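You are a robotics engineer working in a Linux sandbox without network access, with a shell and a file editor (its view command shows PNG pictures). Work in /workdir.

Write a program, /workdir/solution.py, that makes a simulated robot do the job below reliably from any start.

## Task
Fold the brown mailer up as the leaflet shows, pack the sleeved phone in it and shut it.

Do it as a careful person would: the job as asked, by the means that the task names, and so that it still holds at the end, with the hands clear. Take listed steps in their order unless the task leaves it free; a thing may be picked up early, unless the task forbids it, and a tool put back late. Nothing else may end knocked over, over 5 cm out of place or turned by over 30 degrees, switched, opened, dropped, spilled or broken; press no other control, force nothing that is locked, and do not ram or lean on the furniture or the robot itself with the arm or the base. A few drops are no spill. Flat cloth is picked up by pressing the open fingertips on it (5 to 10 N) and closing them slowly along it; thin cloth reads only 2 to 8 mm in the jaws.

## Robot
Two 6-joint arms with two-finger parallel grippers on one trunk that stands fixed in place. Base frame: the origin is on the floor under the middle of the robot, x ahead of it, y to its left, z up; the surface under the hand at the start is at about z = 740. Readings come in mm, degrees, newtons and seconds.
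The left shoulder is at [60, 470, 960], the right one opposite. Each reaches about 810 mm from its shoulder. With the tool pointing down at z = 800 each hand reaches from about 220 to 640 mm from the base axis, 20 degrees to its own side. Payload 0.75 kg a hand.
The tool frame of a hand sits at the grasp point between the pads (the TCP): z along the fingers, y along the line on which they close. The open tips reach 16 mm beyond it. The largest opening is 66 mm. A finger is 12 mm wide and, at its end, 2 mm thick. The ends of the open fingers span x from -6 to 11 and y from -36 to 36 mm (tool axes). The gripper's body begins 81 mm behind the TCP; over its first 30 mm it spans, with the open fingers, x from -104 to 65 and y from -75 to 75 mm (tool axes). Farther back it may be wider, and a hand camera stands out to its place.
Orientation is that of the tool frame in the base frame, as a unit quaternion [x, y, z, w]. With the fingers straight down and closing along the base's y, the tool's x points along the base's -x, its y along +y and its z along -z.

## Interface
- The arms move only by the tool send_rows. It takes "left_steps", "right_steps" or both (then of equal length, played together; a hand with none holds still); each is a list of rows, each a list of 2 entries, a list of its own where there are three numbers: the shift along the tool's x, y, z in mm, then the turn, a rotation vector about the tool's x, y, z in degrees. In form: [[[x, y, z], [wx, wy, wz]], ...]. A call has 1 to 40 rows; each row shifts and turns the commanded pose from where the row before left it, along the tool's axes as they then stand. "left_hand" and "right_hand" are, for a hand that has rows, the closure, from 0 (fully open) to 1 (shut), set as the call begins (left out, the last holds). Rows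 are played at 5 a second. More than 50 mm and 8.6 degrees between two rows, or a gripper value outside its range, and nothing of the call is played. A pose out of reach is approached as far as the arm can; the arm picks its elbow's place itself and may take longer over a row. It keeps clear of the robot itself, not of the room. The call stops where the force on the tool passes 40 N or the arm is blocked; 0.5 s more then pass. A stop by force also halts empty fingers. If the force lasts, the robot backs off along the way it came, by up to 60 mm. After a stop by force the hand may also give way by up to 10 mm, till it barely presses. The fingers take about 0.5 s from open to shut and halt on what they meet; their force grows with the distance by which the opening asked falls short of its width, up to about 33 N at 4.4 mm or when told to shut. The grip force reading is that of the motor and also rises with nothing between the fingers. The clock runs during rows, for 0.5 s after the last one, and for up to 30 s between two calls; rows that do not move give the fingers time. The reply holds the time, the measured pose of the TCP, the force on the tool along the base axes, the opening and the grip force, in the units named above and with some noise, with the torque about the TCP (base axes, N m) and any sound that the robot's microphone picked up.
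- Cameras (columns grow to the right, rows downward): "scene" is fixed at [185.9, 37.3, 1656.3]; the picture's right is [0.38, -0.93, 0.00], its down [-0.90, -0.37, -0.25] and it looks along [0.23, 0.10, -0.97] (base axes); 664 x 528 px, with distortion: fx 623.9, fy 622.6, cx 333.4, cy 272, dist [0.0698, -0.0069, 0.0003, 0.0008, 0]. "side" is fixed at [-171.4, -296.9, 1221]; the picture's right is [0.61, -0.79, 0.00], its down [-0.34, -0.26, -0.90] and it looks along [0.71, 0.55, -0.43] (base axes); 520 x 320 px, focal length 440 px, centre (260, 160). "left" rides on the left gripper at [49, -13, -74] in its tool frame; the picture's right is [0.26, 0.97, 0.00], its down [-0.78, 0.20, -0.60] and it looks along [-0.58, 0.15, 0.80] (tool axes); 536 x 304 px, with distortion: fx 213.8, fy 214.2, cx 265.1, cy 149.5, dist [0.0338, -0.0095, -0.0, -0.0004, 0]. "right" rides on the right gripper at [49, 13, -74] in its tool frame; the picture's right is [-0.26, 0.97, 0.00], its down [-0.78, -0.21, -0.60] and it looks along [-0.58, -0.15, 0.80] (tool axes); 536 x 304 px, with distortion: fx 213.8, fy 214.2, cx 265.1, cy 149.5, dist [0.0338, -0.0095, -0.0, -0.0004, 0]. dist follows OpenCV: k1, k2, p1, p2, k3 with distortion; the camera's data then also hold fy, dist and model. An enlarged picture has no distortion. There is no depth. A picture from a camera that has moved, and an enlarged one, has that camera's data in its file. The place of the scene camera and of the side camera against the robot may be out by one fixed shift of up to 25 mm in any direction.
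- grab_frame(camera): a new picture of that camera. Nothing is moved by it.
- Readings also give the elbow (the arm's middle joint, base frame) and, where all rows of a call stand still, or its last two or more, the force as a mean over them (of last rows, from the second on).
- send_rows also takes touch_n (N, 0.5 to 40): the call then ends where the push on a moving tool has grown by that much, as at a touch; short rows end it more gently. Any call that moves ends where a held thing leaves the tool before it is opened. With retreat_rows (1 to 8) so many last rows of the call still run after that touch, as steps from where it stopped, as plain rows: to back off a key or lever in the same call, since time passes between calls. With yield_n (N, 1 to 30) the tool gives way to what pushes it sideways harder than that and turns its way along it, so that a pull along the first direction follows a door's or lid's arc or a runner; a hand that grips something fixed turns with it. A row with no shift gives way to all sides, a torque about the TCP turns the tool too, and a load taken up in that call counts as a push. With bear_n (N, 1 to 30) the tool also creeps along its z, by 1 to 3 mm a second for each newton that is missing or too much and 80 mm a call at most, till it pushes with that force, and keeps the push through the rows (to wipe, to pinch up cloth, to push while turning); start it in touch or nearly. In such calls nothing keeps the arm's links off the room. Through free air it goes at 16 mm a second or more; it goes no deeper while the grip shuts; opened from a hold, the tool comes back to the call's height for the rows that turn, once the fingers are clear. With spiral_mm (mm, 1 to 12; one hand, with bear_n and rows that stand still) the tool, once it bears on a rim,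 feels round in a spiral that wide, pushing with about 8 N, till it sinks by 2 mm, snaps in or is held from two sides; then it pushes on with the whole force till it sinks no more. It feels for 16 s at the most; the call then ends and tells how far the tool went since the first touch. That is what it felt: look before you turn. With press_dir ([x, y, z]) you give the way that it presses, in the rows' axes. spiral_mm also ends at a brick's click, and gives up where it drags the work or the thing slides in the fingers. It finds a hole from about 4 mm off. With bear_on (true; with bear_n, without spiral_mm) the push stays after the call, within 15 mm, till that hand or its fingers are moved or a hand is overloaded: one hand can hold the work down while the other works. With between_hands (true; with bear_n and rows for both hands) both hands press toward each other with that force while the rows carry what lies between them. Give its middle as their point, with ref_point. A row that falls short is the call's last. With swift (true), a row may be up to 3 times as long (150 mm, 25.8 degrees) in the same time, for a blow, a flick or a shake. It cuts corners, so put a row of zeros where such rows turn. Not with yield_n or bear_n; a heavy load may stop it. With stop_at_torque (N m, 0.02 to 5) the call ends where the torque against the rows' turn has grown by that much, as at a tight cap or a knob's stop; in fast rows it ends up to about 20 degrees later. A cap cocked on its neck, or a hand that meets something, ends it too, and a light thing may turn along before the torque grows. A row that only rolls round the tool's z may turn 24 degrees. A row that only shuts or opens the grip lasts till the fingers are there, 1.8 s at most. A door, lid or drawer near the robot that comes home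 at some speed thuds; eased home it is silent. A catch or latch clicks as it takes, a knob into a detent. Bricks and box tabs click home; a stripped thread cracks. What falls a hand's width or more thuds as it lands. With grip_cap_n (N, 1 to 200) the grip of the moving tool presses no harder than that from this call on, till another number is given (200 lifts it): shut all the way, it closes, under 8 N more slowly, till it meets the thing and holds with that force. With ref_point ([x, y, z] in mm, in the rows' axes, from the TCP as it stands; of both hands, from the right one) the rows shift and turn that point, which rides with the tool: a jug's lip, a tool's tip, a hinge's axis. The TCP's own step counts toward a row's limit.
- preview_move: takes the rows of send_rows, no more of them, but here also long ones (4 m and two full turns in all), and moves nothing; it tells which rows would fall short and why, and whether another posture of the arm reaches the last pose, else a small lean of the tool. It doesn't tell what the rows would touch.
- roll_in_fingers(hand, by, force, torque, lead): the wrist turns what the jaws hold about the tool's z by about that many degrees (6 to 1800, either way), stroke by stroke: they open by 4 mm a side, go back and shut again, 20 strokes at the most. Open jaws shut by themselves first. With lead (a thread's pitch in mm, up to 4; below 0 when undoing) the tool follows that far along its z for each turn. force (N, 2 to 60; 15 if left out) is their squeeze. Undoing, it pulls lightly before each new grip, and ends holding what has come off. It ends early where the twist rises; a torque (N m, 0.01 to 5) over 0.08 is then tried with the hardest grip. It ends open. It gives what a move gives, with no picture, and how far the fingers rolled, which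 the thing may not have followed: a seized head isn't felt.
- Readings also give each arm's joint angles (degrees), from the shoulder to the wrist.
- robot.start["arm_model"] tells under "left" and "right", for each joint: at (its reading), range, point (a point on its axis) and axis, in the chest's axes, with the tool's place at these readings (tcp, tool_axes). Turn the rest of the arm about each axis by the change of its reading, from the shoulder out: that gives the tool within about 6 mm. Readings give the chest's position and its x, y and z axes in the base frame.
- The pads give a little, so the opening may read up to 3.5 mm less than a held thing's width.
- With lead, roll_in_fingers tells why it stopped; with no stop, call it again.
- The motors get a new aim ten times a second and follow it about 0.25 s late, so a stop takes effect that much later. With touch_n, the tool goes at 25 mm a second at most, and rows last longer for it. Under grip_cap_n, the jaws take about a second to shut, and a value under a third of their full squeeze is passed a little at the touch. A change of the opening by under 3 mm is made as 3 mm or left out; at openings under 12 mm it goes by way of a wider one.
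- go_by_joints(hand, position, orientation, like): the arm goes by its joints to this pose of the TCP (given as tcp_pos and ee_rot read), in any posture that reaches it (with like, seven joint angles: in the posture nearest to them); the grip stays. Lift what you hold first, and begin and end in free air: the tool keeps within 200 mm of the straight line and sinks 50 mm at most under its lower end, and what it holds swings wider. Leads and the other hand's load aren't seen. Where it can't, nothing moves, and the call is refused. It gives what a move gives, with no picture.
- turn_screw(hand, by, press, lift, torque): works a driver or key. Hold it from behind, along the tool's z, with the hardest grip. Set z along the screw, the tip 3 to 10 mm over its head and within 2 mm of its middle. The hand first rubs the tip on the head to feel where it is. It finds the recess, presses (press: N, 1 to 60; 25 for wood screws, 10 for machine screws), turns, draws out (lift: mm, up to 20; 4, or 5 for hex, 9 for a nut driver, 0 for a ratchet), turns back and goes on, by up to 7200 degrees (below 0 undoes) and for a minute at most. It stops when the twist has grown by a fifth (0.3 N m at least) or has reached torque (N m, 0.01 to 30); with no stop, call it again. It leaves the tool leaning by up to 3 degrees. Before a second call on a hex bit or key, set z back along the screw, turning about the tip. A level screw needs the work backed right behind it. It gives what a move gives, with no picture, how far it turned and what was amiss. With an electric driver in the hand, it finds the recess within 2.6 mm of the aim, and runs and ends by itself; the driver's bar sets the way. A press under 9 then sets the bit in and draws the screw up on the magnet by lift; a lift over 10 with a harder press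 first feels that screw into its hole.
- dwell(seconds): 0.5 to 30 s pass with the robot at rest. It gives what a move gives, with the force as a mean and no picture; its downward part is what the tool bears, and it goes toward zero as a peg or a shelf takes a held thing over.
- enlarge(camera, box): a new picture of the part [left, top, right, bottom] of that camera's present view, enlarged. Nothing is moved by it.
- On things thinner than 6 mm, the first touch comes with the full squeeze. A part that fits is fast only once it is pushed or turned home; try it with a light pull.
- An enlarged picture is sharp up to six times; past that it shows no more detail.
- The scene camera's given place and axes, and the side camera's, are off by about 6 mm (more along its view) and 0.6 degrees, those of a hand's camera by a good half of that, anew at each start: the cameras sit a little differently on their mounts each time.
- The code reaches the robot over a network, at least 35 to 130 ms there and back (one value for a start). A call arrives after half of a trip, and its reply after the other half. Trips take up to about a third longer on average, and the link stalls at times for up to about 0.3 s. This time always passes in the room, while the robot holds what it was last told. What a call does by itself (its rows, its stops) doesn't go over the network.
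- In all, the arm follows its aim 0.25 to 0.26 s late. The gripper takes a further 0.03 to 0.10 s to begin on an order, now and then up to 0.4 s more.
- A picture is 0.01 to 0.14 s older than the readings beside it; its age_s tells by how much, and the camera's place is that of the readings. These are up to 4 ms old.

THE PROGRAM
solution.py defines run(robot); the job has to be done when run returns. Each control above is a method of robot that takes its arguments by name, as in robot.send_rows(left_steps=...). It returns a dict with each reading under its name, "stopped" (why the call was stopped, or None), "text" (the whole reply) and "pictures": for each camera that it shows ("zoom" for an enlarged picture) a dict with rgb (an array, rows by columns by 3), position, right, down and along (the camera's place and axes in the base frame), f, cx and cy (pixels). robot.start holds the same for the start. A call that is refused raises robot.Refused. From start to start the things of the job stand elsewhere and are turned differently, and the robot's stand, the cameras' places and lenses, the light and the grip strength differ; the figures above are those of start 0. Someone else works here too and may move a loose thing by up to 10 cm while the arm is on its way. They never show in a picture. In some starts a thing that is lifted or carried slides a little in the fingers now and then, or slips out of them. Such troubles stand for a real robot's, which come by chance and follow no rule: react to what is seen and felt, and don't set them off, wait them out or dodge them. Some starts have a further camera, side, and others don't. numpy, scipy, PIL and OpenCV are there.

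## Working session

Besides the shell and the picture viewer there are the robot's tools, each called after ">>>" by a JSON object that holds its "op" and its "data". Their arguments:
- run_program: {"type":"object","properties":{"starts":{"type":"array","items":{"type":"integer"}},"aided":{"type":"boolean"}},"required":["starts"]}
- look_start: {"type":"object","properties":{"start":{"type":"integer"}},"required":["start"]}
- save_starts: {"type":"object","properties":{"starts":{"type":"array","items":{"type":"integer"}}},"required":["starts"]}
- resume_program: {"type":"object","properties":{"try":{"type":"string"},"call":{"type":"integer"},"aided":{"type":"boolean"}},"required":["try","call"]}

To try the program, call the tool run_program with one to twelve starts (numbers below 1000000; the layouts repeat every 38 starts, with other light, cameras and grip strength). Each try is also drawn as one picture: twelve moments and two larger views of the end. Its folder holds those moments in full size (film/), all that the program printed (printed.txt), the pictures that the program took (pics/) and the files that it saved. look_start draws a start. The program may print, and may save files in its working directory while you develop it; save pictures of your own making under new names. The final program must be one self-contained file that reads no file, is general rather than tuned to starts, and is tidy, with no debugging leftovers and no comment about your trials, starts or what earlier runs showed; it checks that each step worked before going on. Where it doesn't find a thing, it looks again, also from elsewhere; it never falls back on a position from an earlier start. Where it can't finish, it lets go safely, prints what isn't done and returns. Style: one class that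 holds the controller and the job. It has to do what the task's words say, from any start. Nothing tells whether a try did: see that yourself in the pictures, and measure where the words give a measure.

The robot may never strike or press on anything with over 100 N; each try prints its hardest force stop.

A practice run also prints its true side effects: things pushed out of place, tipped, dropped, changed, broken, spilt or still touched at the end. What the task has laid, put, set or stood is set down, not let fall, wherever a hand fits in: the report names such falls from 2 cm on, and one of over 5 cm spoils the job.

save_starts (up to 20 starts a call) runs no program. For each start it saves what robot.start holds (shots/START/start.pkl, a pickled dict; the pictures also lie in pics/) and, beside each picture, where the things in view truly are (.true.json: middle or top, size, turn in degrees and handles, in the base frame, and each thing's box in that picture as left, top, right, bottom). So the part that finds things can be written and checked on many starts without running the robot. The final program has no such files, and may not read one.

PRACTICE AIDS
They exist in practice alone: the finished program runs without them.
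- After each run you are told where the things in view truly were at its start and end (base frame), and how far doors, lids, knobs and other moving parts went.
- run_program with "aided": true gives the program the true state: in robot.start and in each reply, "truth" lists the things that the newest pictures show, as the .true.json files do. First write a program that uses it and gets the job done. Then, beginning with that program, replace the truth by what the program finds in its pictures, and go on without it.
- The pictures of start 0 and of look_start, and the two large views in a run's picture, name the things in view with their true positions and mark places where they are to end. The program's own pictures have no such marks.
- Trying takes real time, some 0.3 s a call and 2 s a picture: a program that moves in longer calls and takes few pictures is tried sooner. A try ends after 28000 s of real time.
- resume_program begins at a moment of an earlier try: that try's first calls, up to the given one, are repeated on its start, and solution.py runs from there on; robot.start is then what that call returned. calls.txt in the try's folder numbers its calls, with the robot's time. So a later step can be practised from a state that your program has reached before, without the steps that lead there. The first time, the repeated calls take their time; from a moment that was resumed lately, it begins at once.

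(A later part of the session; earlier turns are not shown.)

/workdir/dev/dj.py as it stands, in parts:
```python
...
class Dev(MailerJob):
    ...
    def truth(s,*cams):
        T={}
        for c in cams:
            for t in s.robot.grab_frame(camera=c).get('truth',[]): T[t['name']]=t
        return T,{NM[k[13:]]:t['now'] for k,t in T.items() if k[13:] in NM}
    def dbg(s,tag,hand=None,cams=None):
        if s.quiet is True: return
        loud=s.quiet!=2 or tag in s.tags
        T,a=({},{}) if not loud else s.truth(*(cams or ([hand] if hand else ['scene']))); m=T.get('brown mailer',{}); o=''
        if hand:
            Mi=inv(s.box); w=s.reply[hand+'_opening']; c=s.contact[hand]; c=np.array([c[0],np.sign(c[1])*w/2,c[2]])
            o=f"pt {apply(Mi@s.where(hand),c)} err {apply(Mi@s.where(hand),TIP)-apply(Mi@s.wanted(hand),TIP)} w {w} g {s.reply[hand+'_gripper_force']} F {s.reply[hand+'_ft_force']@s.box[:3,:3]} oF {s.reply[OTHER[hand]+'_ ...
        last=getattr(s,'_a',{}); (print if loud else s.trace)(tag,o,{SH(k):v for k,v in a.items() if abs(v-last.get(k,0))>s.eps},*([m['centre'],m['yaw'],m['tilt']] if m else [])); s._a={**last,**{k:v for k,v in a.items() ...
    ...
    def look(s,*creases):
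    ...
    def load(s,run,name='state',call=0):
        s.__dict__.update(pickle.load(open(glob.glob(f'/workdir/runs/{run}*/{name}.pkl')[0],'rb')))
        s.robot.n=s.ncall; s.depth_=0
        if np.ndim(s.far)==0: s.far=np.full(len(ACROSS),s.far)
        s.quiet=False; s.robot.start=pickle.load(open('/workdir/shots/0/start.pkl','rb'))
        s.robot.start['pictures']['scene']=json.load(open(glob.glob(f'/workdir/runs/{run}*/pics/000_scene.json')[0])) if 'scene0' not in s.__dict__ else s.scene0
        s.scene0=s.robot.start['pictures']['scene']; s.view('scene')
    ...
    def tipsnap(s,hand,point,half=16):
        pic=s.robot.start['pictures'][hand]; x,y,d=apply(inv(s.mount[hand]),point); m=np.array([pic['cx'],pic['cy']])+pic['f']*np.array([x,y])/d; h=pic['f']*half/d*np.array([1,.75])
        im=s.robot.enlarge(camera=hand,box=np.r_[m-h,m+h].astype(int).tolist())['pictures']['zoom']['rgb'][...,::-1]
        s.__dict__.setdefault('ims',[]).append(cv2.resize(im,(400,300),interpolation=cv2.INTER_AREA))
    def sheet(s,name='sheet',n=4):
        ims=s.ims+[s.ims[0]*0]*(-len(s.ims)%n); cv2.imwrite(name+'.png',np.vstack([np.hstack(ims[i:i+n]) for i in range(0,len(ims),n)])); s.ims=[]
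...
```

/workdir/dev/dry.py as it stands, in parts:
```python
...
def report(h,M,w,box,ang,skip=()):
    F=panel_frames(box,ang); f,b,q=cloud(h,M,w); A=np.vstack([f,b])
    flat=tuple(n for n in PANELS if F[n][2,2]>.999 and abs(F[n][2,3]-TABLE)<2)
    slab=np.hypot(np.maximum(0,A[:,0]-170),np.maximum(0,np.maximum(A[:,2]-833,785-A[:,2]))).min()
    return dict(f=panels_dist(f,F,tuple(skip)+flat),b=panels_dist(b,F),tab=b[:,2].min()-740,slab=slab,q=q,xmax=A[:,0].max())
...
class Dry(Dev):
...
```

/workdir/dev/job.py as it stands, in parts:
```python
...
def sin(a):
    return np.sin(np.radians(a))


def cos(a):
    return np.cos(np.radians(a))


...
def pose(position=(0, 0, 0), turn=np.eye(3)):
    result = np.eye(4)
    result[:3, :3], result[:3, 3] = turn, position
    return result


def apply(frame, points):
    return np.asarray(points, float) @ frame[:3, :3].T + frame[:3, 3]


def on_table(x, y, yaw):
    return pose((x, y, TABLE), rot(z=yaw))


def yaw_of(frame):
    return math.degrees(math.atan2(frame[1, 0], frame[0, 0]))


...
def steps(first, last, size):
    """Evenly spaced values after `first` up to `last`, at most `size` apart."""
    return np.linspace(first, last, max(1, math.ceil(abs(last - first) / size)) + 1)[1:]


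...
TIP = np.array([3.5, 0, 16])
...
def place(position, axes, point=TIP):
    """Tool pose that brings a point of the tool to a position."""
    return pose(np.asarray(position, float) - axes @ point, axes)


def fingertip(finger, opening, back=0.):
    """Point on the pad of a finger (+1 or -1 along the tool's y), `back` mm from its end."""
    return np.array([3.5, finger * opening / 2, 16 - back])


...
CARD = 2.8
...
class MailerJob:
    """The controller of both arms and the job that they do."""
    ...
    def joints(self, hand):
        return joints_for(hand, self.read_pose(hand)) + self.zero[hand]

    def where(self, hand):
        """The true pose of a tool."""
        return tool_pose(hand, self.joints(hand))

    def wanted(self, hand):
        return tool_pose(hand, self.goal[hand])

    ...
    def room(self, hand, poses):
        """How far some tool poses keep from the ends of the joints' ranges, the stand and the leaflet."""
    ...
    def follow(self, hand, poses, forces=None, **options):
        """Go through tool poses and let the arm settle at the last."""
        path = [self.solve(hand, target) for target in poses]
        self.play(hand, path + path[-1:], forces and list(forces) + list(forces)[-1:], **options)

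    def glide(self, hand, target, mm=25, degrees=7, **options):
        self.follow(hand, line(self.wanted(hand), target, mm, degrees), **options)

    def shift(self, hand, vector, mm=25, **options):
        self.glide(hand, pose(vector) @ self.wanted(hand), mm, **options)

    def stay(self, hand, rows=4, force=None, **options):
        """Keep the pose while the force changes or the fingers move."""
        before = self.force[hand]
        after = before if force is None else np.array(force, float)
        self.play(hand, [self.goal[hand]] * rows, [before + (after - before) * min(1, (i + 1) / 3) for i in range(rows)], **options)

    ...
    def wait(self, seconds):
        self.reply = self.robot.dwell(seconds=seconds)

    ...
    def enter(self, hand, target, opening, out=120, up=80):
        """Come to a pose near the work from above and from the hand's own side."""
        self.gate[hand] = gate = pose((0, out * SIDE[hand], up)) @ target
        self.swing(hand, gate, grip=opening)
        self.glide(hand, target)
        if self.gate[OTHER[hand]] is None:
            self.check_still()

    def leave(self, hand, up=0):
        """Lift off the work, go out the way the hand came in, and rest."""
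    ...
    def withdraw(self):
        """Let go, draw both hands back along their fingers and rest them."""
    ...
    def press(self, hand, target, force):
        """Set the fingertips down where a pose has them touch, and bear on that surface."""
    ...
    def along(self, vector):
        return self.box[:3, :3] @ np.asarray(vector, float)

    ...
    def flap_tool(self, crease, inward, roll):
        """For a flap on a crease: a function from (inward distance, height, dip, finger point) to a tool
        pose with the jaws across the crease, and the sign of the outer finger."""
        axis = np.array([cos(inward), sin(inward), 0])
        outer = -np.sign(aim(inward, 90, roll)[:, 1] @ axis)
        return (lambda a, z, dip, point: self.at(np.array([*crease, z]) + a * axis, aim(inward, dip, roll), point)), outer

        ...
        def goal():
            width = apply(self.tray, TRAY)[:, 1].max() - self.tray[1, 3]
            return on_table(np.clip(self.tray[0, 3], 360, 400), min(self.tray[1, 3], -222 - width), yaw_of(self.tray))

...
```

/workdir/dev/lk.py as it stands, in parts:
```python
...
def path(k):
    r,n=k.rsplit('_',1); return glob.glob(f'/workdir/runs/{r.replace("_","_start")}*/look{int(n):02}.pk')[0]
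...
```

View /workdir/runs/112_start236/film.png

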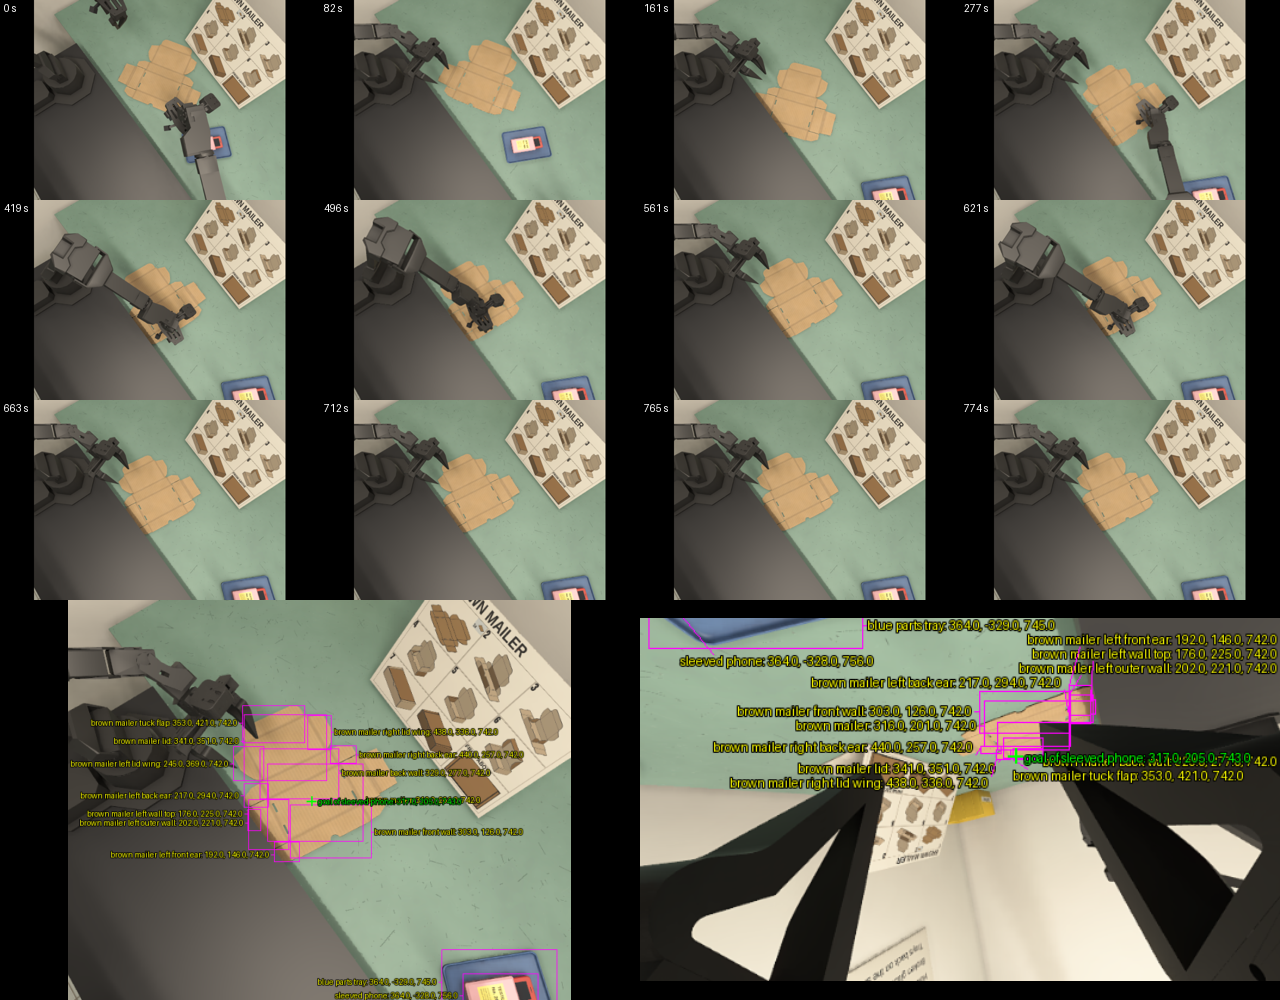

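```bash
cat > /workdir/solution.py <<'E'
import sys; sys.path.insert(0,'/workdir/dev')
from dj import *
class P(Dev):
    def pry(self, hand, crease, inward, roll, reach):
        def tilt(angle):
            return place(pivot, tool(0, 0, 90 + angle, TIP)[:3, :3], self.contact[hand])
        def heights():
            return apply(self.where(hand), [fingertip(finger, opening) for finger in (-outer, outer)])[:, 2]
        def show(tag):
            print('  h',heights()-740,'q-goal',self.joints(hand)-self.goal[hand],'head',self.heading[hand]); self.dbg(tag,hand)
            self.tipsnap(hand,fingertip(outer,self.reply[hand+'_opening']),22)
        tool, outer = self.flap_tool(crease, inward, roll)
        opening = reach + 11
        self.contact[hand] = fingertip(-outer, opening)
        start = tool(4, CARD, 91, self.contact[hand])
        self.enter(hand, pose((0, 0, 30)) @ start, opening, out=60)
        self.press(hand, start, 16)
        show('pressed'); print(self.goal[hand])
        pivot, inner_height = apply(self.wanted(hand), self.contact[hand]), heights()[0]
        self.follow(hand, [pose((0, 0, opening * sin(max(0, -4 - a)))) @ tilt(a) for a in steps(1, -8, 1.5)])
        show('rocked')
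        touch_heights, level = (inner_height, heights()[1]), -8
        for _ in range(2):
            level -= math.degrees((np.diff(heights() - touch_heights)[0] + .2) / opening)
            self.glide(hand, tilt(level), 2, 1)
        show(f'level {level:.1f}')
        self.stay(hand, 9, force=self.along((3 * cos(inward), 3 * sin(inward), -20)), grip=reach - 12, grip_cap_n=10.5)
        show('pinched')
        width = self.reply[hand + '_opening']
        self.contact[hand] = fingertip(-outer, width)
        last=level
        for d in (3,5,7,10):
            self.follow(hand, [tilt(a) for a in steps(last, level + d, .4)]); last=level+d
            show(f'lifted {d}')
        self.sheet()
def run(robot):
    j=P(robot); j.load('112_start236','prepare'); j.eps=.2
    print(j.box[:2,3],yaw_of(j.box),j.edge,j.far[150:330:10])
    j.pry('left', (-45, -54), 90, 90, 45)
E
```

```text
(no output)
```

>>> {"op": "resume_program", "data": {"try": "112_start236", "call": 222, "aided": true}}

```text
start 236: the program ran to its end; ended at 388 s after 31 calls; force stops 0; side effects: rb tray was pushed out of place; return box is still touched; return box front is still touched; picture: runs/113_start236/film.png
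truly, at the start (base frame, mm): brown mailer middle [363.0, 251.0, 741.0], turned -60.0 degrees; sleeved phone middle [363.0, -80.0, 756.0], turned -118.0 degrees; brown mailer inside top [366.0, 253.0, 743.0], turned -60.0 degrees; brown mailer right front ear middle [353.0, 115.0, 741.0], turned to -0.0 degrees (shut 90.0, open 0.0); blue parts tray middle [363.0, -80.0, 745.0], turned -118.0 degrees; brown mailer right wall top middle [433.0, 128.0, 741.0], turned to 0.0 degrees (shut 90.0, open 0.0); brown mailer right inner wall middle [445.0, 106.0, 741.0], turned to 0.0 degrees (shut 90.0, open 0.0); brown mailer right outer wall middle [420.0, 150.0, 741.0], turned to 0.0 degrees (shut 90.0, open 0.0); brown mailer front wall middle [296.0, 213.0, 741.0], turned to 0.0 degrees (shut 90.0, open 0.0); brown mailer left inner wall middle [280.0, 396.0, 741.0], turned to 0.0 degrees (shut 90.0, open 0.0); brown mailer left wall top middle [292.0, 374.0, 741.0], turned to 0.0 degrees (shut 90.0, open 0.0); brown mailer right back ear middle [484.0, 190.0, 741.0], turned to 0.0 degrees (shut 90.0, open 0.0); brown mailer left back ear middle [372.0, 386.0, 741.0], turned to 0.0 degrees (shut 90.0, open 0.0); brown mailer left outer wall middle [305.0, 352.0, 741.0], turned to 0.0 degrees (shut 90.0, open 0.0); brown mailer left lid wing middle [448.0, 412.0, 741.0], turned to 0.0 degrees (shut 90.0, open 0.0); brown mailer left front ear middle [241.0, 312.0, 741.0], turned to -0.0 degrees (shut 90.0, open 0.0)
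truly, at the end (base frame, mm): brown mailer middle [314.0, 133.0, 741.0], turned -4.0 degrees; sleeved phone middle [364.0, -328.0, 756.0], turned -118.0 degrees; brown mailer inside top [314.0, 137.0, 743.0], turned -4.0 degrees; brown mailer front wall middle [308.0, 57.0, 745.0], turned to 10.2 degrees (shut 90.0, open 0.0); brown mailer left front ear middle [196.0, 66.0, 746.0], turned to 0.9 degrees (shut 90.0, open 0.0); brown mailer left outer wall middle [198.0, 141.0, 742.0], turned to 0.7 degrees (shut 90.0, open 0.0); brown mailer left wall top middle [172.0, 142.0, 742.0], turned to -0.0 degrees (shut 90.0, open 0.0); brown mailer left inner wall middle [147.0, 144.0, 742.0], turned to -0.0 degrees (shut 90.0, open 0.0); brown mailer back wall middle [319.0, 209.0, 742.0], turned to 0.0 degrees (shut 90.0, open 0.0); brown mailer right front ear middle [421.0, 50.0, 745.0], turned to 0.1 degrees (shut 90.0, open 0.0); brown mailer left back ear middle [206.0, 215.0, 742.0], turned to 0.5 degrees (shut 90.0, open 0.0); brown mailer right outer wall middle [429.0, 125.0, 742.0], turned to 0.0 degrees (shut 90.0, open 0.0); brown mailer right wall top middle [455.0, 123.0, 742.0], turned to 0.2 degrees (shut 90.0, open 0.0); brown mailer right back ear middle [432.0, 200.0, 742.0], turned to 0.4 degrees (shut 90.0, open 0.0); brown mailer right inner wall middle [480.0, 121.0, 742.0], turned to 0.1 degrees (shut 90.0, open 0.0); brown mailer lid middle [324.0, 284.0, 742.0], turned to -0.0 degrees (shut 90.0, open 0.0)
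truly, parts that move: brown mailer right front ear turns from 90 (shut) to 0 (open) degrees: -0 at the start, -0 to 0.1 on the way, 0.1 at the end; brown mailer right wall top turns from 90 (shut) to 0 (open) degrees: 0 at the start, -0.3 to 0.2 on the way, 0.2 at the end; brown mailer right inner wall turns from 90 (shut) to 0 (open) degrees: 0 at the start, 0 to 0.3 on the way, 0.1 at the end; brown mailer right outer wall turns from 90 (shut) to 0 (open) degrees: 0 at the start, 0 to 0.2 on the way, 0 at the end; brown mailer front wall turns from 90 (shut) to 0 (open) degrees: 0 at the start, 0 to 10.2 on the way, 10.2 at the end; brown mailer left inner wall turns from 90 (shut) to 0 (open) degrees: 0 at the start, 0 to 0 on the way, -0 at the end; brown mailer left wall top turns from 90 (shut) to 0 (open) degrees: 0 at the start, 0 to 0 on the way, -0 at the end; brown mailer right back ear turns from 90 (shut) to 0 (open) degrees: 0 at the start, 0 to 0.4 on the way, 0.4 at the end
[315.3 135.4] -3.161057589962283 188 [420 420 420 420 420 420 420 420 420 422 434 446 458 470 482 496 508 520]
  h [3.6 4.6] q-goal [ 0.  -0.1  0.2 -0.1 -0.3  0. ] head [ 1.   1.   0.9  0.  -1.  -0.6]
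pressed pt [-45.6 -49.1   3.6] err [ 0.   0.2 -0.1] w 55.6 g 0.0 F [ 4.2 -5.  24.3] oF [-2.5 -0.7  1.2] {'Lfe': 0.5, 'Lbe': 0.5, 'Rbe': 0.4} [314.0, 130.0, 742.0] -4.0 0
[62.7 38.2 93.4  0.7 47.7 59. ]
  h [8.1 1.1] q-goal [-0.2 -0.4  0.5  0.6 -0.8 -0.6] head [ 1.  1. -1. -1.  1.  1.]
rocked pt [-45.5 -50.5   8.1] err [ 0.  -1.   0.9] w 55.1 g 0.1 F [-2.6  6.8 18.2] oF [-1.4 -1.1  0.9] {} [314.0, 129.0, 742.0] -4.0 0
  h [3.9 1.1] q-goal [ 0.  -0.3  0.6 -0.1 -0.7  0.4] head [-1. -1.  1.  1. -1. -1.]
level -3.1 pt [-45.9 -49.1   3.8] err [-0.2  0.3  0.3] w 55.4 g 0.1 F [ 4.8 -6.5  8.3] oF [-1.7 -1.4  0.4] {} [314.0, 129.0, 742.0] -4.0 0
  h [3.7 0.9] q-goal [-0.3 -0.5  1.   0.4 -0.6 -0.4] head [-1. -1.  1.  1. -1. -1.]
pinched pt [-46.1 -48.9   3.6] err [-0.6  2.9  0.1] w 50.4 g 8.5 F [ 4.4 -9.6  8.5] oF [-2.5 -0.5  0.1] {} [314.0, 129.0, 742.0] -4.0 0
  h [3.6 3.3] q-goal [ 0.1 -0.3  0.7 -0.2 -0.2  0.1] head [-1. -1.  1.  1. -1. -1.]
lifted 3 pt [-47.1 -46.8   3.6] err [-1.6  2.9 -0.2] w 49.1 g 8.6 F [  3. -10.  11.] oF [-1.2 -0.2 -0.1] {'front': 2.8, 'Lfe': 0.9, 'Louter': 0.8} [314.0, 132.0, 741.0] -4.0 0
  h [3.5 5.2] q-goal [-0.  -0.4  0.8 -0.1 -0.3 -0.1] head [-1. -1.  1.  1. -1. -1.]
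lifted 5 pt [-47.1 -46.6   3.6] err [-1.6  3.1 -0.2] w 49.1 g 8.8 F [ 4.  -8.3 13. ] oF [-1.4  0.1  1. ] {'front': 5.2} [314.0, 132.0, 741.0] -4.0 0
  h [3.6 7. ] q-goal [ 0.1 -0.3  0.6 -0.2  0.1  0.1] head [-1. -1.  1.  1. -1. -1.]
lifted 7 pt [-47.4 -46.6   3.8] err [-1.9  3.1 -0.2] w 49.1 g 7.8 F [ 3.2 -9.2 13. ] oF [-1.8 -0.8  1. ] {'front': 7.2} [314.0, 132.0, 741.0] -4.0 0
  h [3.3 9.4] q-goal [ 0.1 -0.2  0.5 -0.4  0.2  0.3] head [-1. -1.  1.  1. -1. -1.]
lifted 10 pt [-47.2 -46.5   3.6] err [-1.7  3.2 -0.4] w 48.9 g 9.4 F [ 4.  -9.   9.7] oF [-1.  -0.3  1.4] {'front': 10.2} [314.0, 133.0, 741.0] -4.0 0
```

```bash
cd /workdir/runs; cut -c1-260 113_start236/printed.txt
```

```text
[315.3 135.4] -3.161057589962283 188 [420 420 420 420 420 420 420 420 420 422 434 446 458 470 482 496 508 520]
  h [3.6 4.6] q-goal [ 0.  -0.1  0.2 -0.1 -0.3  0. ] head [ 1.   1.   0.9  0.  -1.  -0.6]
pressed pt [-45.6 -49.1   3.6] err [ 0.   0.2 -0.1] w 55.6 g 0.0 F [ 4.2 -5.  24.3] oF [-2.5 -0.7  1.2] {'Lfe': 0.5, 'Lbe': 0.5, 'Rbe': 0.4} [314.0, 130.0, 742.0] -4.0 0
[62.7 38.2 93.4  0.7 47.7 59. ]
  h [8.1 1.1] q-goal [-0.2 -0.4  0.5  0.6 -0.8 -0.6] head [ 1.  1. -1. -1.  1.  1.]
rocked pt [-45.5 -50.5   8.1] err [ 0.  -1.   0.9] w 55.1 g 0.1 F [-2.6  6.8 18.2] oF [-1.4 -1.1  0.9] {} [314.0, 129.0, 742.0] -4.0 0
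  h [3.9 1.1] q-goal [ 0.  -0.3  0.6 -0.1 -0.7  0.4] head [-1. -1.  1.  1. -1. -1.]
level -3.1 pt [-45.9 -49.1   3.8] err [-0.2  0.3  0.3] w 55.4 g 0.1 F [ 4.8 -6.5  8.3] oF [-1.7 -1.4  0.4] {} [314.0, 129.0, 742.0] -4.0 0
  h [3.7 0.9] q-goal [-0.3 -0.5  1.   0.4 -0.6 -0.4] head [-1. -1.  1.  1. -1. -1.]
pinched pt [-46.1 -48.9   3.6] err [-0.6  2.9  0.1] w 50.4 g 8.5 F [ 4.4 -9.6  8.5] oF [-2.5 -0.5  0.1] {} [314.0, 129.0, 742.0] -4.0 0
  h [3.6 3.3] q-goal [ 0.1 -0.3  0.7 -0.2 -0.2  0.1] head [-1. -1.  1.  1. -1. -1.]
lifted 3 pt [-47.1 -46.8   3.6] err [-1.6  2.9 -0.2] w 49.1 g 8.6 F [  3. -10.  11.] oF [-1.2 -0.2 -0.1] {'front': 2.8, 'Lfe': 0.9, 'Louter': 0.8} [314.0, 132.0, 741.0] -4.0 0
  h [3.5 5.2] q-goal [-0.  -0.4  0.8 -0.1 -0.3 -0.1] head [-1. -1.  1.  1. -1. -1.]
lifted 5 pt [-47.1 -46.6   3.6] err [-1.6  3.1 -0.2] w 49.1 g 8.8 F [ 4.  -8.3 13. ] oF [-1.4  0.1  1. ] {'front': 5.2} [314.0, 132.0, 741.0] -4.0 0
  h [3.6 7. ] q-goal [ 0.1 -0.3  0.6 -0.2  0.1  0.1] head [-1. -1.  1.  1. -1. -1.]
lifted 7 pt [-47.4 -46.6   3.8] err [-1.9  3.1 -0.2] w 49.1 g 7.8 F [ 3.2 -9.2 13. ] oF [-1.8 -0.8  1. ] {'front': 7.2} [314.0, 132.0, 741.0] -4.0 0
  h [3.3 9.4] q-goal [ 0.1 -0.2  0.5 -0.4  0.2  0.3] head [-1. -1.  1.  1. -1. -1.]
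lifted 10 pt [-47.2 -46.5   3.6] err [-1.7  3.2 -0.4] w 48.9 g 9.4 F [ 4.  -9.   9.7] oF [-1.  -0.3  1.4] {'front': 10.2} [314.0, 133.0, 741.0] -4.0 0
```

View /workdir/runs/113_start236/sheet.png

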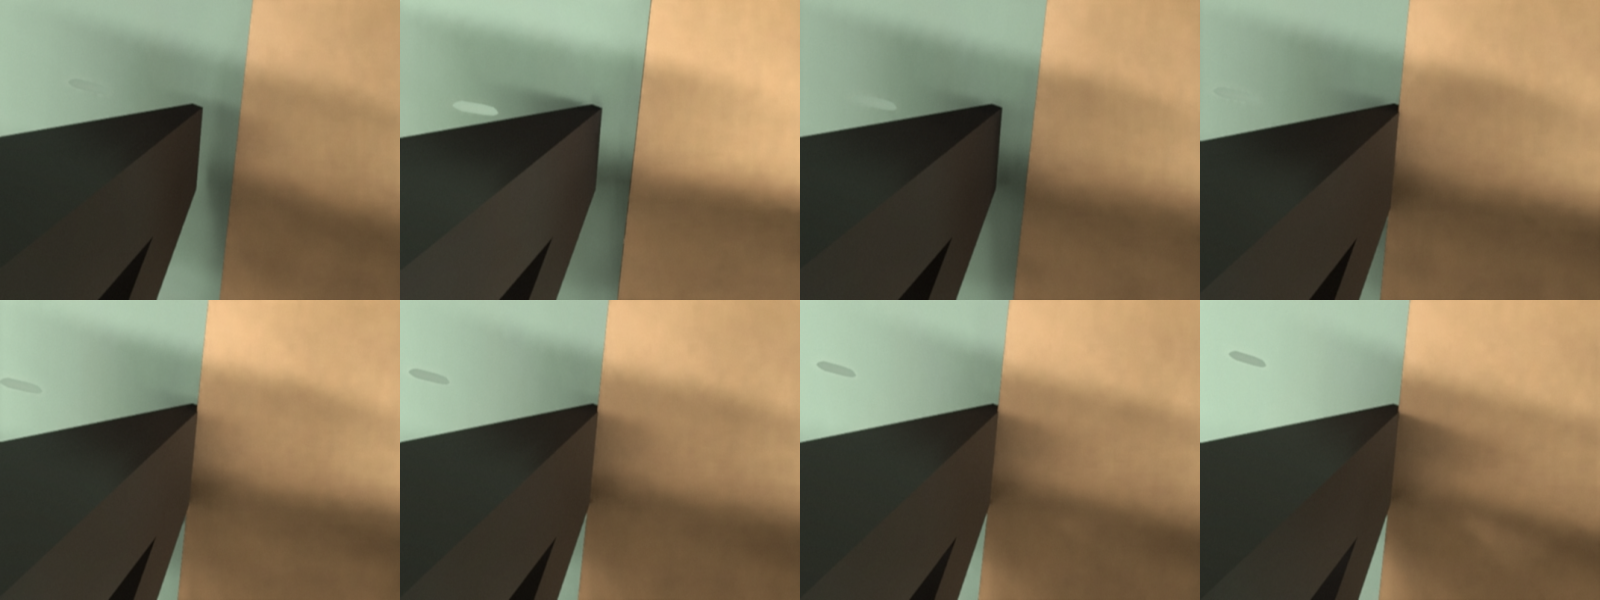

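```bash
cd /workdir/runs/112_start236; python3 - <<'E'
import pickle,sys,numpy as np
sys.path.insert(0,'/workdir/dev')
from dj import *
f=open('rec.pk','rb'); pickle.load(f); i=0
while i<237:
    n,k,r=pickle.load(f); i+=1
    if n=='send_rows' and 232<i<236:
        print(i,len(k['left_steps']),np.array(k['left_steps'])[:,1,0].round(1))
E
cd /workdir/dev; cat > t25.py <<'E'
from dry import *
for hand,x,y,yaw in(('left',315,135,-3),('left',325,76,0),('left',345,60,0),('right',345,8,0),('right',325,8,0),('right',333,45,0)):
  j=Dry(on_table(x,y,yaw)); j.far[:]=540
  for cx in (-45,45):
    for roll in (90,-90):
        tool,outer=j.flap_tool((cx,-54),90,roll); c=fingertip(-outer,50); piv=apply(j.box,(cx,-50,2.8))
        T=[place(piv,tool(0,0,90+a,TIP)[:3,:3],c) for a in (-8,-3,0,5,10,20,28)]
        print(hand,x,y,cx,roll,[round(j.room(hand,[t]),1) for t in T],[round(report(hand,t,56,j.box,j.angle)['slab']) for t in T])
E
python3 t25.py
```

```text
233 11 [0.2 0.3 0.3 0.3 0.3 0.3 0.3 0.3 0.3 0.3 0. ]
234 35 [ 0.5  0.5  0.5  0.5  0.5  0.5  0.6  0.6  0.6  0.6  0.6  0.6  0.6  0.6  0.6  0.6  0.6  0.6  0.6  0.6  0.6  0.6  0.6  0.6  0.6  0.6  0.6  0.6  0.6  0.6  0.6  0.6  0.6  0.6 -0. ]
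left 315 135 -45 90 [np.float64(10.4), np.float64(10.6), np.float64(10.7), np.float64(10.9), np.float64(11.1), np.float64(11.6), np.float64(9.8)] [33, 33, 33, 34, 35, 37, 37]
left 315 135 -45 -90 [np.float64(-2.5), np.float64(0.1), np.float64(1.4), np.float64(1.3), np.float64(0.8), np.float64(-1.4), np.float64(-4.3)] [7, 12, 15, 15, 14, 9, 3]
left 315 135 45 90 [np.float64(19.5), np.float64(22.7), np.float64(24.4), np.float64(27.0), np.float64(29.2), np.float64(24.4), np.float64(19.7)] [123, 123, 123, 124, 124, 126, 126]
left 315 135 45 -90 [np.float64(20.3), np.float64(23.5), np.float64(25.2), np.float64(27.7), np.float64(29.9), np.float64(21.5), np.float64(1.9)] [77, 78, 79, 80, 81, 82, 82]
left 325 76 -45 90 [np.float64(16.8), np.float64(18.2), np.float64(18.2), np.float64(18.2), np.float64(18.2), np.float64(18.2), np.float64(11.8)] [48, 48, 48, 49, 49, 49, 49]
left 325 76 -45 -90 [np.float64(-2.5), np.float64(0.1), np.float64(1.4), np.float64(1.3), np.float64(0.8), np.float64(-1.4), np.float64(-4.3)] [8, 12, 15, 15, 14, 9, 4]
left 325 76 45 90 [np.float64(4.9), np.float64(10.5), np.float64(13.2), np.float64(17.1), np.float64(20.3), np.float64(25.0), np.float64(22.1)] [138, 138, 138, 139, 139, 139, 139]
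left 325 76 45 -90 [np.float64(6.3), np.float64(11.6), np.float64(14.2), np.float64(17.9), np.float64(21.0), np.float64(25.7), np.float64(18.3)] [93, 93, 94, 94, 93, 93, 93]
left 345 60 -45 90 [np.float64(11.3), np.float64(15.8), np.float64(18.2), np.float64(21.7), np.float64(24.6), np.float64(23.7), np.float64(15.0)] [68, 68, 68, 69, 69, 69, 69]
left 345 60 -45 -90 [np.float64(5.2), np.float64(5.2), np.float64(5.2), np.float64(5.2), np.float64(5.2), np.float64(5.2), np.float64(5.2)] [24, 26, 27, 27, 26, 24, 23]
left 345 60 45 90 [-99, np.float64(1.1), np.float64(5.7), np.float64(10.9), np.float64(14.9), np.float64(20.6), np.float64(23.5)] [158, 158, 158, 159, 159, 159, 159]
left 345 60 45 -90 [-99, np.float64(3.2), np.float64(7.1), np.float64(12.1), np.float64(15.9), np.float64(21.4), np.float64(21.7)] [113, 113, 113, 113, 113, 113, 113]
right 345 8 -45 90 [np.float64(28.2), np.float64(28.2), np.float64(28.2), np.float64(28.2), np.float64(25.6), np.float64(18.9), np.float64(12.2)] [68, 68, 68, 68, 68, 68, 68]
right 345 8 -45 -90 [np.float64(5.2), np.float64(5.2), np.float64(5.2), np.float64(5.2), np.float64(5.2), np.float64(5.2), np.float64(5.2)] [24, 26, 27, 27, 26, 24, 23]
right 345 8 45 90 [np.float64(25.3), np.float64(23.4), np.float64(22.0), np.float64(19.3), np.float64(16.1), np.float64(7.2), -99] [158, 158, 158, 158, 158, 158, 158]
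right 345 8 45 -90 [np.float64(26.1), np.float64(24.2), np.float64(22.8), np.float64(20.2), np.float64(17.0), np.float64(8.5), np.float64(-4.1)] [113, 113, 113, 113, 113, 113, 113]
right 325 8 -45 90 [np.float64(18.2), np.float64(18.2), np.float64(18.2), np.float64(18.2), np.float64(18.2), np.float64(18.2), np.float64(14.2)] [48, 48, 48, 48, 48, 48, 48]
right 325 8 -45 -90 [np.float64(-2.5), np.float64(0.1), np.float64(1.4), np.float64(1.3), np.float64(0.8), np.float64(-1.4), np.float64(-4.3)] [8, 12, 15, 15, 14, 9, 4]
right 325 8 45 90 [np.float64(27.4), np.float64(25.6), np.float64(24.3), np.float64(21.7), np.float64(18.7), np.float64(10.7), np.float64(0.8)] [138, 138, 138, 138, 138, 138, 138]
right 325 8 45 -90 [np.float64(28.1), np.float64(26.3), np.float64(25.0), np.float64(22.5), np.float64(19.5), np.float64(11.8), np.float64(2.6)] [93, 93, 94, 94, 93, 93, 93]
right 333 45 -45 90 [np.float64(22.2), np.float64(22.2), np.float64(22.2), np.float64(22.2), np.float64(20.7), np.float64(12.6), np.float64(3.1)] [56, 56, 56, 56, 56, 56, 56]
right 333 45 -45 -90 [np.float64(-0.8), np.float64(0.1), np.float64(1.4), np.float64(1.3), np.float64(0.8), np.float64(-0.8), np.float64(-0.8)] [13, 16, 18, 18, 17, 14, 11]
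right 333 45 45 90 [np.float64(21.8), np.float64(19.4), np.float64(17.7), np.float64(14.3), np.float64(10.1), -99, -99] [146, 146, 146, 146, 146, 146, 146]
right 333 45 45 -90 [np.float64(22.5), np.float64(20.2), np.float64(18.6), np.float64(15.3), np.float64(11.2), np.float64(-3.6), -99] [101, 101, 102, 102, 101, 101, 101]
```

```bash
cat > /workdir/dev/pp.py <<'E'
from dj import *
class P(Dev):
    def probe(self, hand, crease, inward, roll, reach, first=(3,.3), size=.6, cap=10.5, press=20, push=3, top=12, pause=0, deeper=.2):
        def tilt(angle):
            return place(pivot, tool(0, 0, 90 + angle, TIP)[:3, :3], self.contact[hand])
        def heights():
            return apply(self.where(hand), [fingertip(finger, opening) for finger in (-outer, outer)])[:, 2]
        tool, outer = self.flap_tool(crease, inward, roll)
        opening = reach + 11
        self.contact[hand] = fingertip(-outer, opening)
        start = tool(4, CARD, 91, self.contact[hand])
        self.enter(hand, pose((0, 0, 30)) @ start, opening, out=60)
        self.press(hand, start, 16)
        pivot, inner_height = apply(self.wanted(hand), self.contact[hand]), heights()[0]
        self.follow(hand, [pose((0, 0, opening * sin(max(0, -4 - a)))) @ tilt(a) for a in steps(1, -8, 1.5)])
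        touch_heights, level = (inner_height, heights()[1]), -8
        for _ in range(2):
            level -= math.degrees((np.diff(heights() - touch_heights)[0] + deeper) / opening)
            self.glide(hand, tilt(level), 2, 1)
        self.stay(hand, 9, force=self.along((push * cos(inward), push * sin(inward), -press)), grip=reach - 12, grip_cap_n=cap)
        width = self.reply[hand + '_opening']; h=heights()-touch_heights; F=self.reply[hand+'_ft_force']
        self.contact[hand] = fingertip(-outer, width)
        self.follow(hand, [tilt(a) for a in steps(level, level + first[0], first[1])])
        w1=self.reply[hand + '_opening']
        if pause: self.wait(pause)
        self.follow(hand, [tilt(a) for a in steps(level+first[0], level + top, size)])
        a=self.truth(hand)[1].get('front' if inward==90 else 'tuck')
        out=f"level {level:.1f} h {h} F {F} w {width} {w1} {self.reply[hand+'_opening']} g {self.reply[hand+'_gripper_force']} angle {a}"
        self.follow(hand, [tilt(a) for a in steps(level+top, level+2, 2)])
        self.goal[hand] = self.joints(hand)
        self.stay(hand, 3, force=(0, 0, -2))
        self.stay(hand, 3, force=(0, 0, 3), grip=opening, grip_cap_n=200)
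        self.force[hand] = np.zeros(3)
        self.shift(hand, -40 * self.wanted(hand)[:3, 2], 10)
        self.leave(hand)
        return out
    def series(j,hand,variants,crease=(-45,-54),inward=90,roll=90,reach=45):
        j.quiet=True
        for v in variants:
            try: print(v,j.probe(hand,crease,inward,roll,reach,**v),j.box[:2,3].round())
            except Trouble as t: print(v,'TROUBLE',str(t)[:60]); j.withdraw()
            MailerJob.look(j,'front')
E
cat > /workdir/solution.py <<'E'
import sys; sys.path.insert(0,'/workdir/dev')
from pp import *
def run(robot):
    j=P(robot); j.load('112_start236','prepare')
    j.series('left',[{},dict(size=.3),dict(pause=2),dict(cap=12),dict(push=0),dict(deeper=.8),dict(size=.4),dict(push=-3),{}])
E
```

```text
(no output)
```

>>> {"op": "resume_program", "data": {"try": "112_start236", "call": 222, "aided": true}}

```text
start 236: the program ran to its end; ended at 760 s after 290 calls; force stops 0; side effects: rb tray was pushed out of place; picture: runs/114_start236/film.png
truly, at the start (base frame, mm): brown mailer middle [363.0, 251.0, 741.0], turned -60.0 degrees; sleeved phone middle [363.0, -80.0, 756.0], turned -118.0 degrees; brown mailer inside top [366.0, 253.0, 743.0], turned -60.0 degrees; brown mailer right front ear middle [353.0, 115.0, 741.0], turned to -0.0 degrees (shut 90.0, open 0.0); blue parts tray middle [363.0, -80.0, 745.0], turned -118.0 degrees; brown mailer right wall top middle [433.0, 128.0, 741.0], turned to 0.0 degrees (shut 90.0, open 0.0); brown mailer right inner wall middle [445.0, 106.0, 741.0], turned to 0.0 degrees (shut 90.0, open 0.0); brown mailer right outer wall middle [420.0, 150.0, 741.0], turned to 0.0 degrees (shut 90.0, open 0.0); brown mailer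 front wall middle [296.0, 213.0, 741.0], turned to 0.0 degrees (shut 90.0, open 0.0); brown mailer left inner wall middle [280.0, 396.0, 741.0], turned to 0.0 degrees (shut 90.0, open 0.0); brown mailer left wall top middle [292.0, 374.0, 741.0], turned to 0.0 degrees (shut 90.0, open 0.0); brown mailer right back ear middle [484.0, 190.0, 741.0], turned to 0.0 degrees (shut 90.0, open 0.0); brown mailer left back ear middle [372.0, 386.0, 741.0], turned to 0.0 degrees (shut 90.0, open 0.0); brown mailer left outer wall middle [305.0, 352.0, 741.0], turned to 0.0 degrees (shut 90.0, open 0.0); brown mailer left lid wing middle [448.0, 412.0, 741.0], turned to 0.0 degrees (shut 90.0, open 0.0); brown mailer left front ear middle [241.0, 312.0, 741.0], turned to -0.0 degrees (shut 90.0, open 0.0)
truly, at the end (base frame, mm): brown mailer middle [312.0, 136.0, 742.0], turned -5.0 degrees; sleeved phone middle [364.0, -328.0, 756.0], turned -118.0 degrees; brown mailer inside top [312.0, 140.0, 743.0], turned -5.0 degrees; brown mailer left lid wing middle [228.0, 297.0, 742.0], turned to 0.5 degrees (shut 90.0, open 0.0); brown mailer left back ear middle [206.0, 221.0, 742.0], turned to 0.5 degrees (shut 90.0, open 0.0); brown mailer lid middle [326.0, 286.0, 742.0], turned to -0.1 degrees (shut 90.0, open 0.0); brown mailer tuck flap middle [332.0, 357.0, 742.0], turned to 0.2 degrees (shut 90.0, open 0.0); blue parts tray middle [364.0, -329.0, 745.0], turned -118.0 degrees; brown mailer back wall middle [319.0, 212.0, 742.0], turned to 0.0 degrees (shut 90.0, open 0.0); brown mailer left outer wall middle [196.0, 146.0, 742.0], turned to 0.1 degrees (shut 90.0, open 0.0); brown mailer left wall top middle [171.0, 149.0, 742.0], turned to -0.1 degrees (shut 90.0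, open 0.0); brown mailer right lid wing middle [423.0, 279.0, 742.0], turned to 0.4 degrees (shut 90.0, open 0.0); brown mailer right back ear middle [431.0, 200.0, 742.0], turned to 0.5 degrees (shut 90.0, open 0.0); brown mailer left front ear middle [192.0, 71.0, 742.0], turned to 1.1 degrees (shut 90.0, open 0.0); brown mailer front wall middle [305.0, 60.0, 742.0], turned to -0.0 degrees (shut 90.0, open 0.0); brown mailer right outer wall middle [427.0, 125.0, 742.0], turned to 0.0 degrees (shut 90.0, open 0.0)
truly, parts that move: brown mailer right front ear turns from 90 (shut) to 0 (open) degrees: -0 at the start, -0 to 0.1 on the way, 0 at the end; brown mailer right wall top turns from 90 (shut) to 0 (open) degrees: 0 at the start, 0 to 0.2 on the way, 0 at the end; brown mailer right inner wall turns from 90 (shut) to 0 (open) degrees: 0 at the start, 0 to 0.1 on the way, 0.1 at the end; brown mailer right outer wall turns from 90 (shut) to 0 (open) degrees: 0 at the start, -0.1 to 0.3 on the way, 0 at the end; brown mailer front wall turns from 90 (shut) to 0 (open) degrees: 0 at the start, -0.3 to 13.6 on the way, -0 at the end; brown mailer left inner wall turns from 90 (shut) to 0 (open) degrees: 0 at the start, 0 to 0 on the way, 0 at the end; brown mailer left wall top turns from 90 (shut) to 0 (open) degrees: 0 at the start, -0.1 to 0 on the way, -0.1 at the end; brown mailer right back ear turns from 90 (shut) to 0 (open) degrees: 0 at the start, 0 to 0.6 on the way, 0.5 at the end
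{} level -3.3 h [ 0.3 -0.1] F [2.9, -7.4, 9.1] w 49.7 48.1 47.6 g 8.6 angle 12.2 [315. 135.]
{'size': 0.3} level -3.2 h [ 0.1 -0.3] F [3.4, -8.2, 10.0] w 50.4 49.4 34.8 g 0.1 angle 0.2 [316. 144.]
{'pause': 2} level -2.8 h [0.2 0.2] F [2.6, -9.8, 10.9] w 50.4 48.1 47.1 g 9.0 angle 11.7 [315. 137.]
{'cap': 12} level -3.2 h [ 0.4 -0. ] F [2.1, -6.4, 10.6] w 50.7 49.4 48.9 g 9.5 angle 12.6 [314. 130.]
{'push': 0} level -3.4 h [ 0.1 -0.2] F [4.0, -7.6, 9.3] w 51.2 51.0 50.4 g 8.3 angle 13.3 [314. 125.]
{'deeper': 0.8} level -3.9 h [ 0.2 -0.6] F [1.0, -6.3, 9.2] w 42.4 41.1 41.1 g 9.7 angle 11.3 [314. 129.]
{'size': 0.4} level -3.2 h [ 0.2 -0.2] F [2.7, -9.0, 9.7] w 50.7 48.6 48.1 g 9.4 angle 12.4 [314. 148.]
{'push': -3} level -3.4 h [ 0.1 -0.1] F [2.4, -2.8, 8.0] w 50.2 50.2 49.7 g 8.8 angle 13.6 [314. 156.]
{} level -2.9 h [ 0.3 -0.3] F [1.3, -4.4, 9.4] w 49.7 47.8 34.1 g 0.0 angle 0.2 [314. 147.]
```

```bash
cat > /workdir/solution.py <<'E'
import sys; sys.path.insert(0,'/workdir/dev')
from pp import *
def run(robot):
    j=P(robot); j.load('112_start236','prepare')
    j.series('left',[dict(),dict(push=0),dict(press=25),dict(push=0,press=25),dict(push=-3)]*6)
E
```

```text
(no output)
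```

>>> {"op": "resume_program", "data": {"try": "112_start236", "call": 222, "aided": true}}

```text
start 236: the program ran to its end; ended at 1388 s after 809 calls; force stops 1, the hardest at 40 N; side effects: rb tray was pushed out of place; picture: runs/115_start236/film.png
truly, at the start (base frame, mm): brown mailer middle [363.0, 251.0, 741.0], turned -60.0 degrees; sleeved phone middle [363.0, -80.0, 756.0], turned -118.0 degrees; brown mailer inside top [366.0, 253.0, 743.0], turned -60.0 degrees; brown mailer right front ear middle [353.0, 115.0, 741.0], turned to -0.0 degrees (shut 90.0, open 0.0); blue parts tray middle [363.0, -80.0, 745.0], turned -118.0 degrees; brown mailer right wall top middle [433.0, 128.0, 741.0], turned to 0.0 degrees (shut 90.0, open 0.0); brown mailer right inner wall middle [445.0, 106.0, 741.0], turned to 0.0 degrees (shut 90.0, open 0.0); brown mailer right outer wall middle [420.0, 150.0, 741.0], turned to 0.0 degrees (shut 90.0, open 0.0); brown mailer front wall middle [296.0, 213.0, 741.0], turned to 0.0 degrees (shut 90.0, open 0.0); brown mailer left inner wall middle [280.0, 396.0, 741.0], turned to 0.0 degrees (shut 90.0, open 0.0); brown mailer left wall top middle [292.0, 374.0, 741.0], turned to 0.0 degrees (shut 90.0, open 0.0); brown mailer right back ear middle [484.0, 190.0, 741.0], turned to 0.0 degrees (shut 90.0, open 0.0); brown mailer left back ear middle [372.0, 386.0, 741.0], turned to 0.0 degrees (shut 90.0, open 0.0); brown mailer left outer wall middle [305.0, 352.0, 741.0], turned to 0.0 degrees (shut 90.0, open 0.0); brown mailer left lid wing middle [448.0, 412.0, 741.0], turned to 0.0 degrees (shut 90.0, open 0.0); brown mailer left front ear middle [241.0, 312.0, 741.0], turned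 to -0.0 degrees (shut 90.0, open 0.0)
truly, at the end (base frame, mm): brown mailer middle [303.0, 165.0, 742.0], turned -15.0 degrees; sleeved phone middle [364.0, -328.0, 756.0], turned -118.0 degrees; brown mailer inside top [304.0, 169.0, 743.0], turned -15.0 degrees; brown mailer left lid wing middle [249.0, 338.0, 742.0], turned to 0.4 degrees (shut 90.0, open 0.0); brown mailer left back ear middle [213.0, 267.0, 742.0], turned to 0.4 degrees (shut 90.0, open 0.0); brown mailer lid middle [343.0, 311.0, 742.0], turned to -0.0 degrees (shut 90.0, open 0.0); brown mailer back wall middle [323.0, 239.0, 742.0], turned to 0.0 degrees (shut 90.0, open 0.0); brown mailer left outer wall middle [191.0, 195.0, 742.0], turned to 0.1 degrees (shut 90.0, open 0.0); brown mailer left wall top middle [166.0, 202.0, 742.0], turned to -0.1 degrees (shut 90.0, open 0.0); blue parts tray middle [364.0, -329.0, 745.0], turned -118.0 degrees; brown mailer tuck flap middle [361.0, 380.0, 742.0], turned to 0.2 degrees (shut 90.0, open 0.0); brown mailer left front ear middle [174.0, 122.0, 742.0], turned to 1.0 degrees (shut 90.0, open 0.0); brown mailer right lid wing middle [437.0, 287.0, 742.0], turned to 0.4 degrees (shut 90.0, open 0.0); brown mailer front wall middle [283.0, 91.0, 742.0], turned to 0.7 degrees (shut 90.0, open 0.0); brown mailer right back ear middle [432.0, 208.0, 742.0], turned to 0.6 degrees (shut 90.0, open 0.0); brown mailer right outer wall middle [415.0, 134.0, 742.0], turned to 0.3 degrees (shut 90.0, open 0.0)
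truly, parts that move: brown mailer right front ear turns from 90 (shut) to 0 (open) degrees: -0 at the start, -0 to 0.8 on the way, 0.7 at the end; brown mailer right wall top turns from 90 (shut) to 0 (open) degrees: 0 at the start, -0.1 to 0.2 on the way, -0.1 at the end; brown mailer right inner wall turns from 90 (shut) to 0 (open) degrees: 0 at the start, 0 to 0.1 on the way, -0 at the end; brown mailer right outer wall turns from 90 (shut) to 0 (open) degrees: 0 at the start, 0 to 0.7 on the way, 0.3 at the end; brown mailer front wall turns from 90 (shut) to 0 (open) degrees: 0 at the start, -0.1 to 13.6 on the way, 0.7 at the end; brown mailer left inner wall turns from 90 (shut) to 0 (open) degrees: 0 at the start, 0 to 0 on the way, 0 at the end; brown mailer left wall top turns from 90 (shut) to 0 (open) degrees: 0 at the start, -0.1 to 0 on the way, -0.1 at the end; brown mailer right back ear turns from 90 (shut) to 0 (open) degrees: 0 at the start, 0 to 0.6 on the way, 0.6 at the end
proached as far as the arm can: row 2 (row 2: the arm would meet the robot's body; short by 6.0 mm and 1.0 degrees)"]
{'push': -3} TROUBLE left hand out of reach, approached as far as the arm can
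SHORT ["left hand out of reach, approached as far as the arm can: row 2 (row 2: the arm would meet the robot's body; short by 5.0 mm and 1.0 degrees)"]
{} TROUBLE left hand out of reach, approached as far as the arm can
SHORT ["left hand out of reach, approached as far as the arm can: row 2 (row 2: the arm would meet the robot's body; short by 5.0 mm and 1.0 degrees)"]
{'push': 0} TROUBLE left hand out of reach, approached as far as the arm can
SHORT ["left hand out of reach, approached as far as the arm can: row 2 (row 2: the arm would meet the robot's body; short by 4.0 mm and 1.0 degrees)"]
{'press': 25} TROUBLE left hand out of reach, approached as far as the arm can
SHORT ["left hand out of reach, approached as far as the arm can: row 1 (row 1: the arm would meet the robot's body; short by 4.0 mm and 1.0 degrees)"]
{'push': 0, 'press': 25} TROUBLE left hand out of reach, approached as far as the arm can
SHORT ["left hand out of reach, approached as far as the arm can: row 2 (row 2: the arm would meet the robot's body; short by 5.0 mm and 1.0 degrees)"]
{'push': -3} TROUBLE left hand out of reach, approached as far as the arm can
SHORT ["left hand out of reach, approached as far as the arm can: row 2 (row 2: the arm would meet the robot's body; short by 5.0 mm and 1.0 degrees)"]
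{} TROUBLE left hand out of reach, approached as far as the arm can
SHORT ["left hand out of reach, approached as far as the arm can: row 2 (row 2: the arm would meet the robot's body; short by 6.0 mm and 1.0 degrees)"]
{'push': 0} TROUBLE left hand out of reach, approached as far as the arm can
SHORT ["left hand out of reach, approached as far as the arm can: row 2 (row 2: the arm would meet the robot's body; short by 5.0 mm and 1.0 degrees)"]
{'press': 25} TROUBLE left hand out of reach, approached as far as the arm can
SHORT ["left hand out of reach, approached as far as the arm can: row 2 (row 2: the arm would meet the robot's body; short by 5.0 mm and 1.0 degrees)"]
{'push': 0, 'press': 25} TROUBLE left hand out of reach, approached as far as the arm can
SHORT ["left hand out of reach, approached as far as the arm can: row 2 (row 2: the arm would meet the robot's body; short by 5.0 mm and 1.0 degrees)"]
{'push': -3} TROUBLE left hand out of reach, approached as far as the arm can
```

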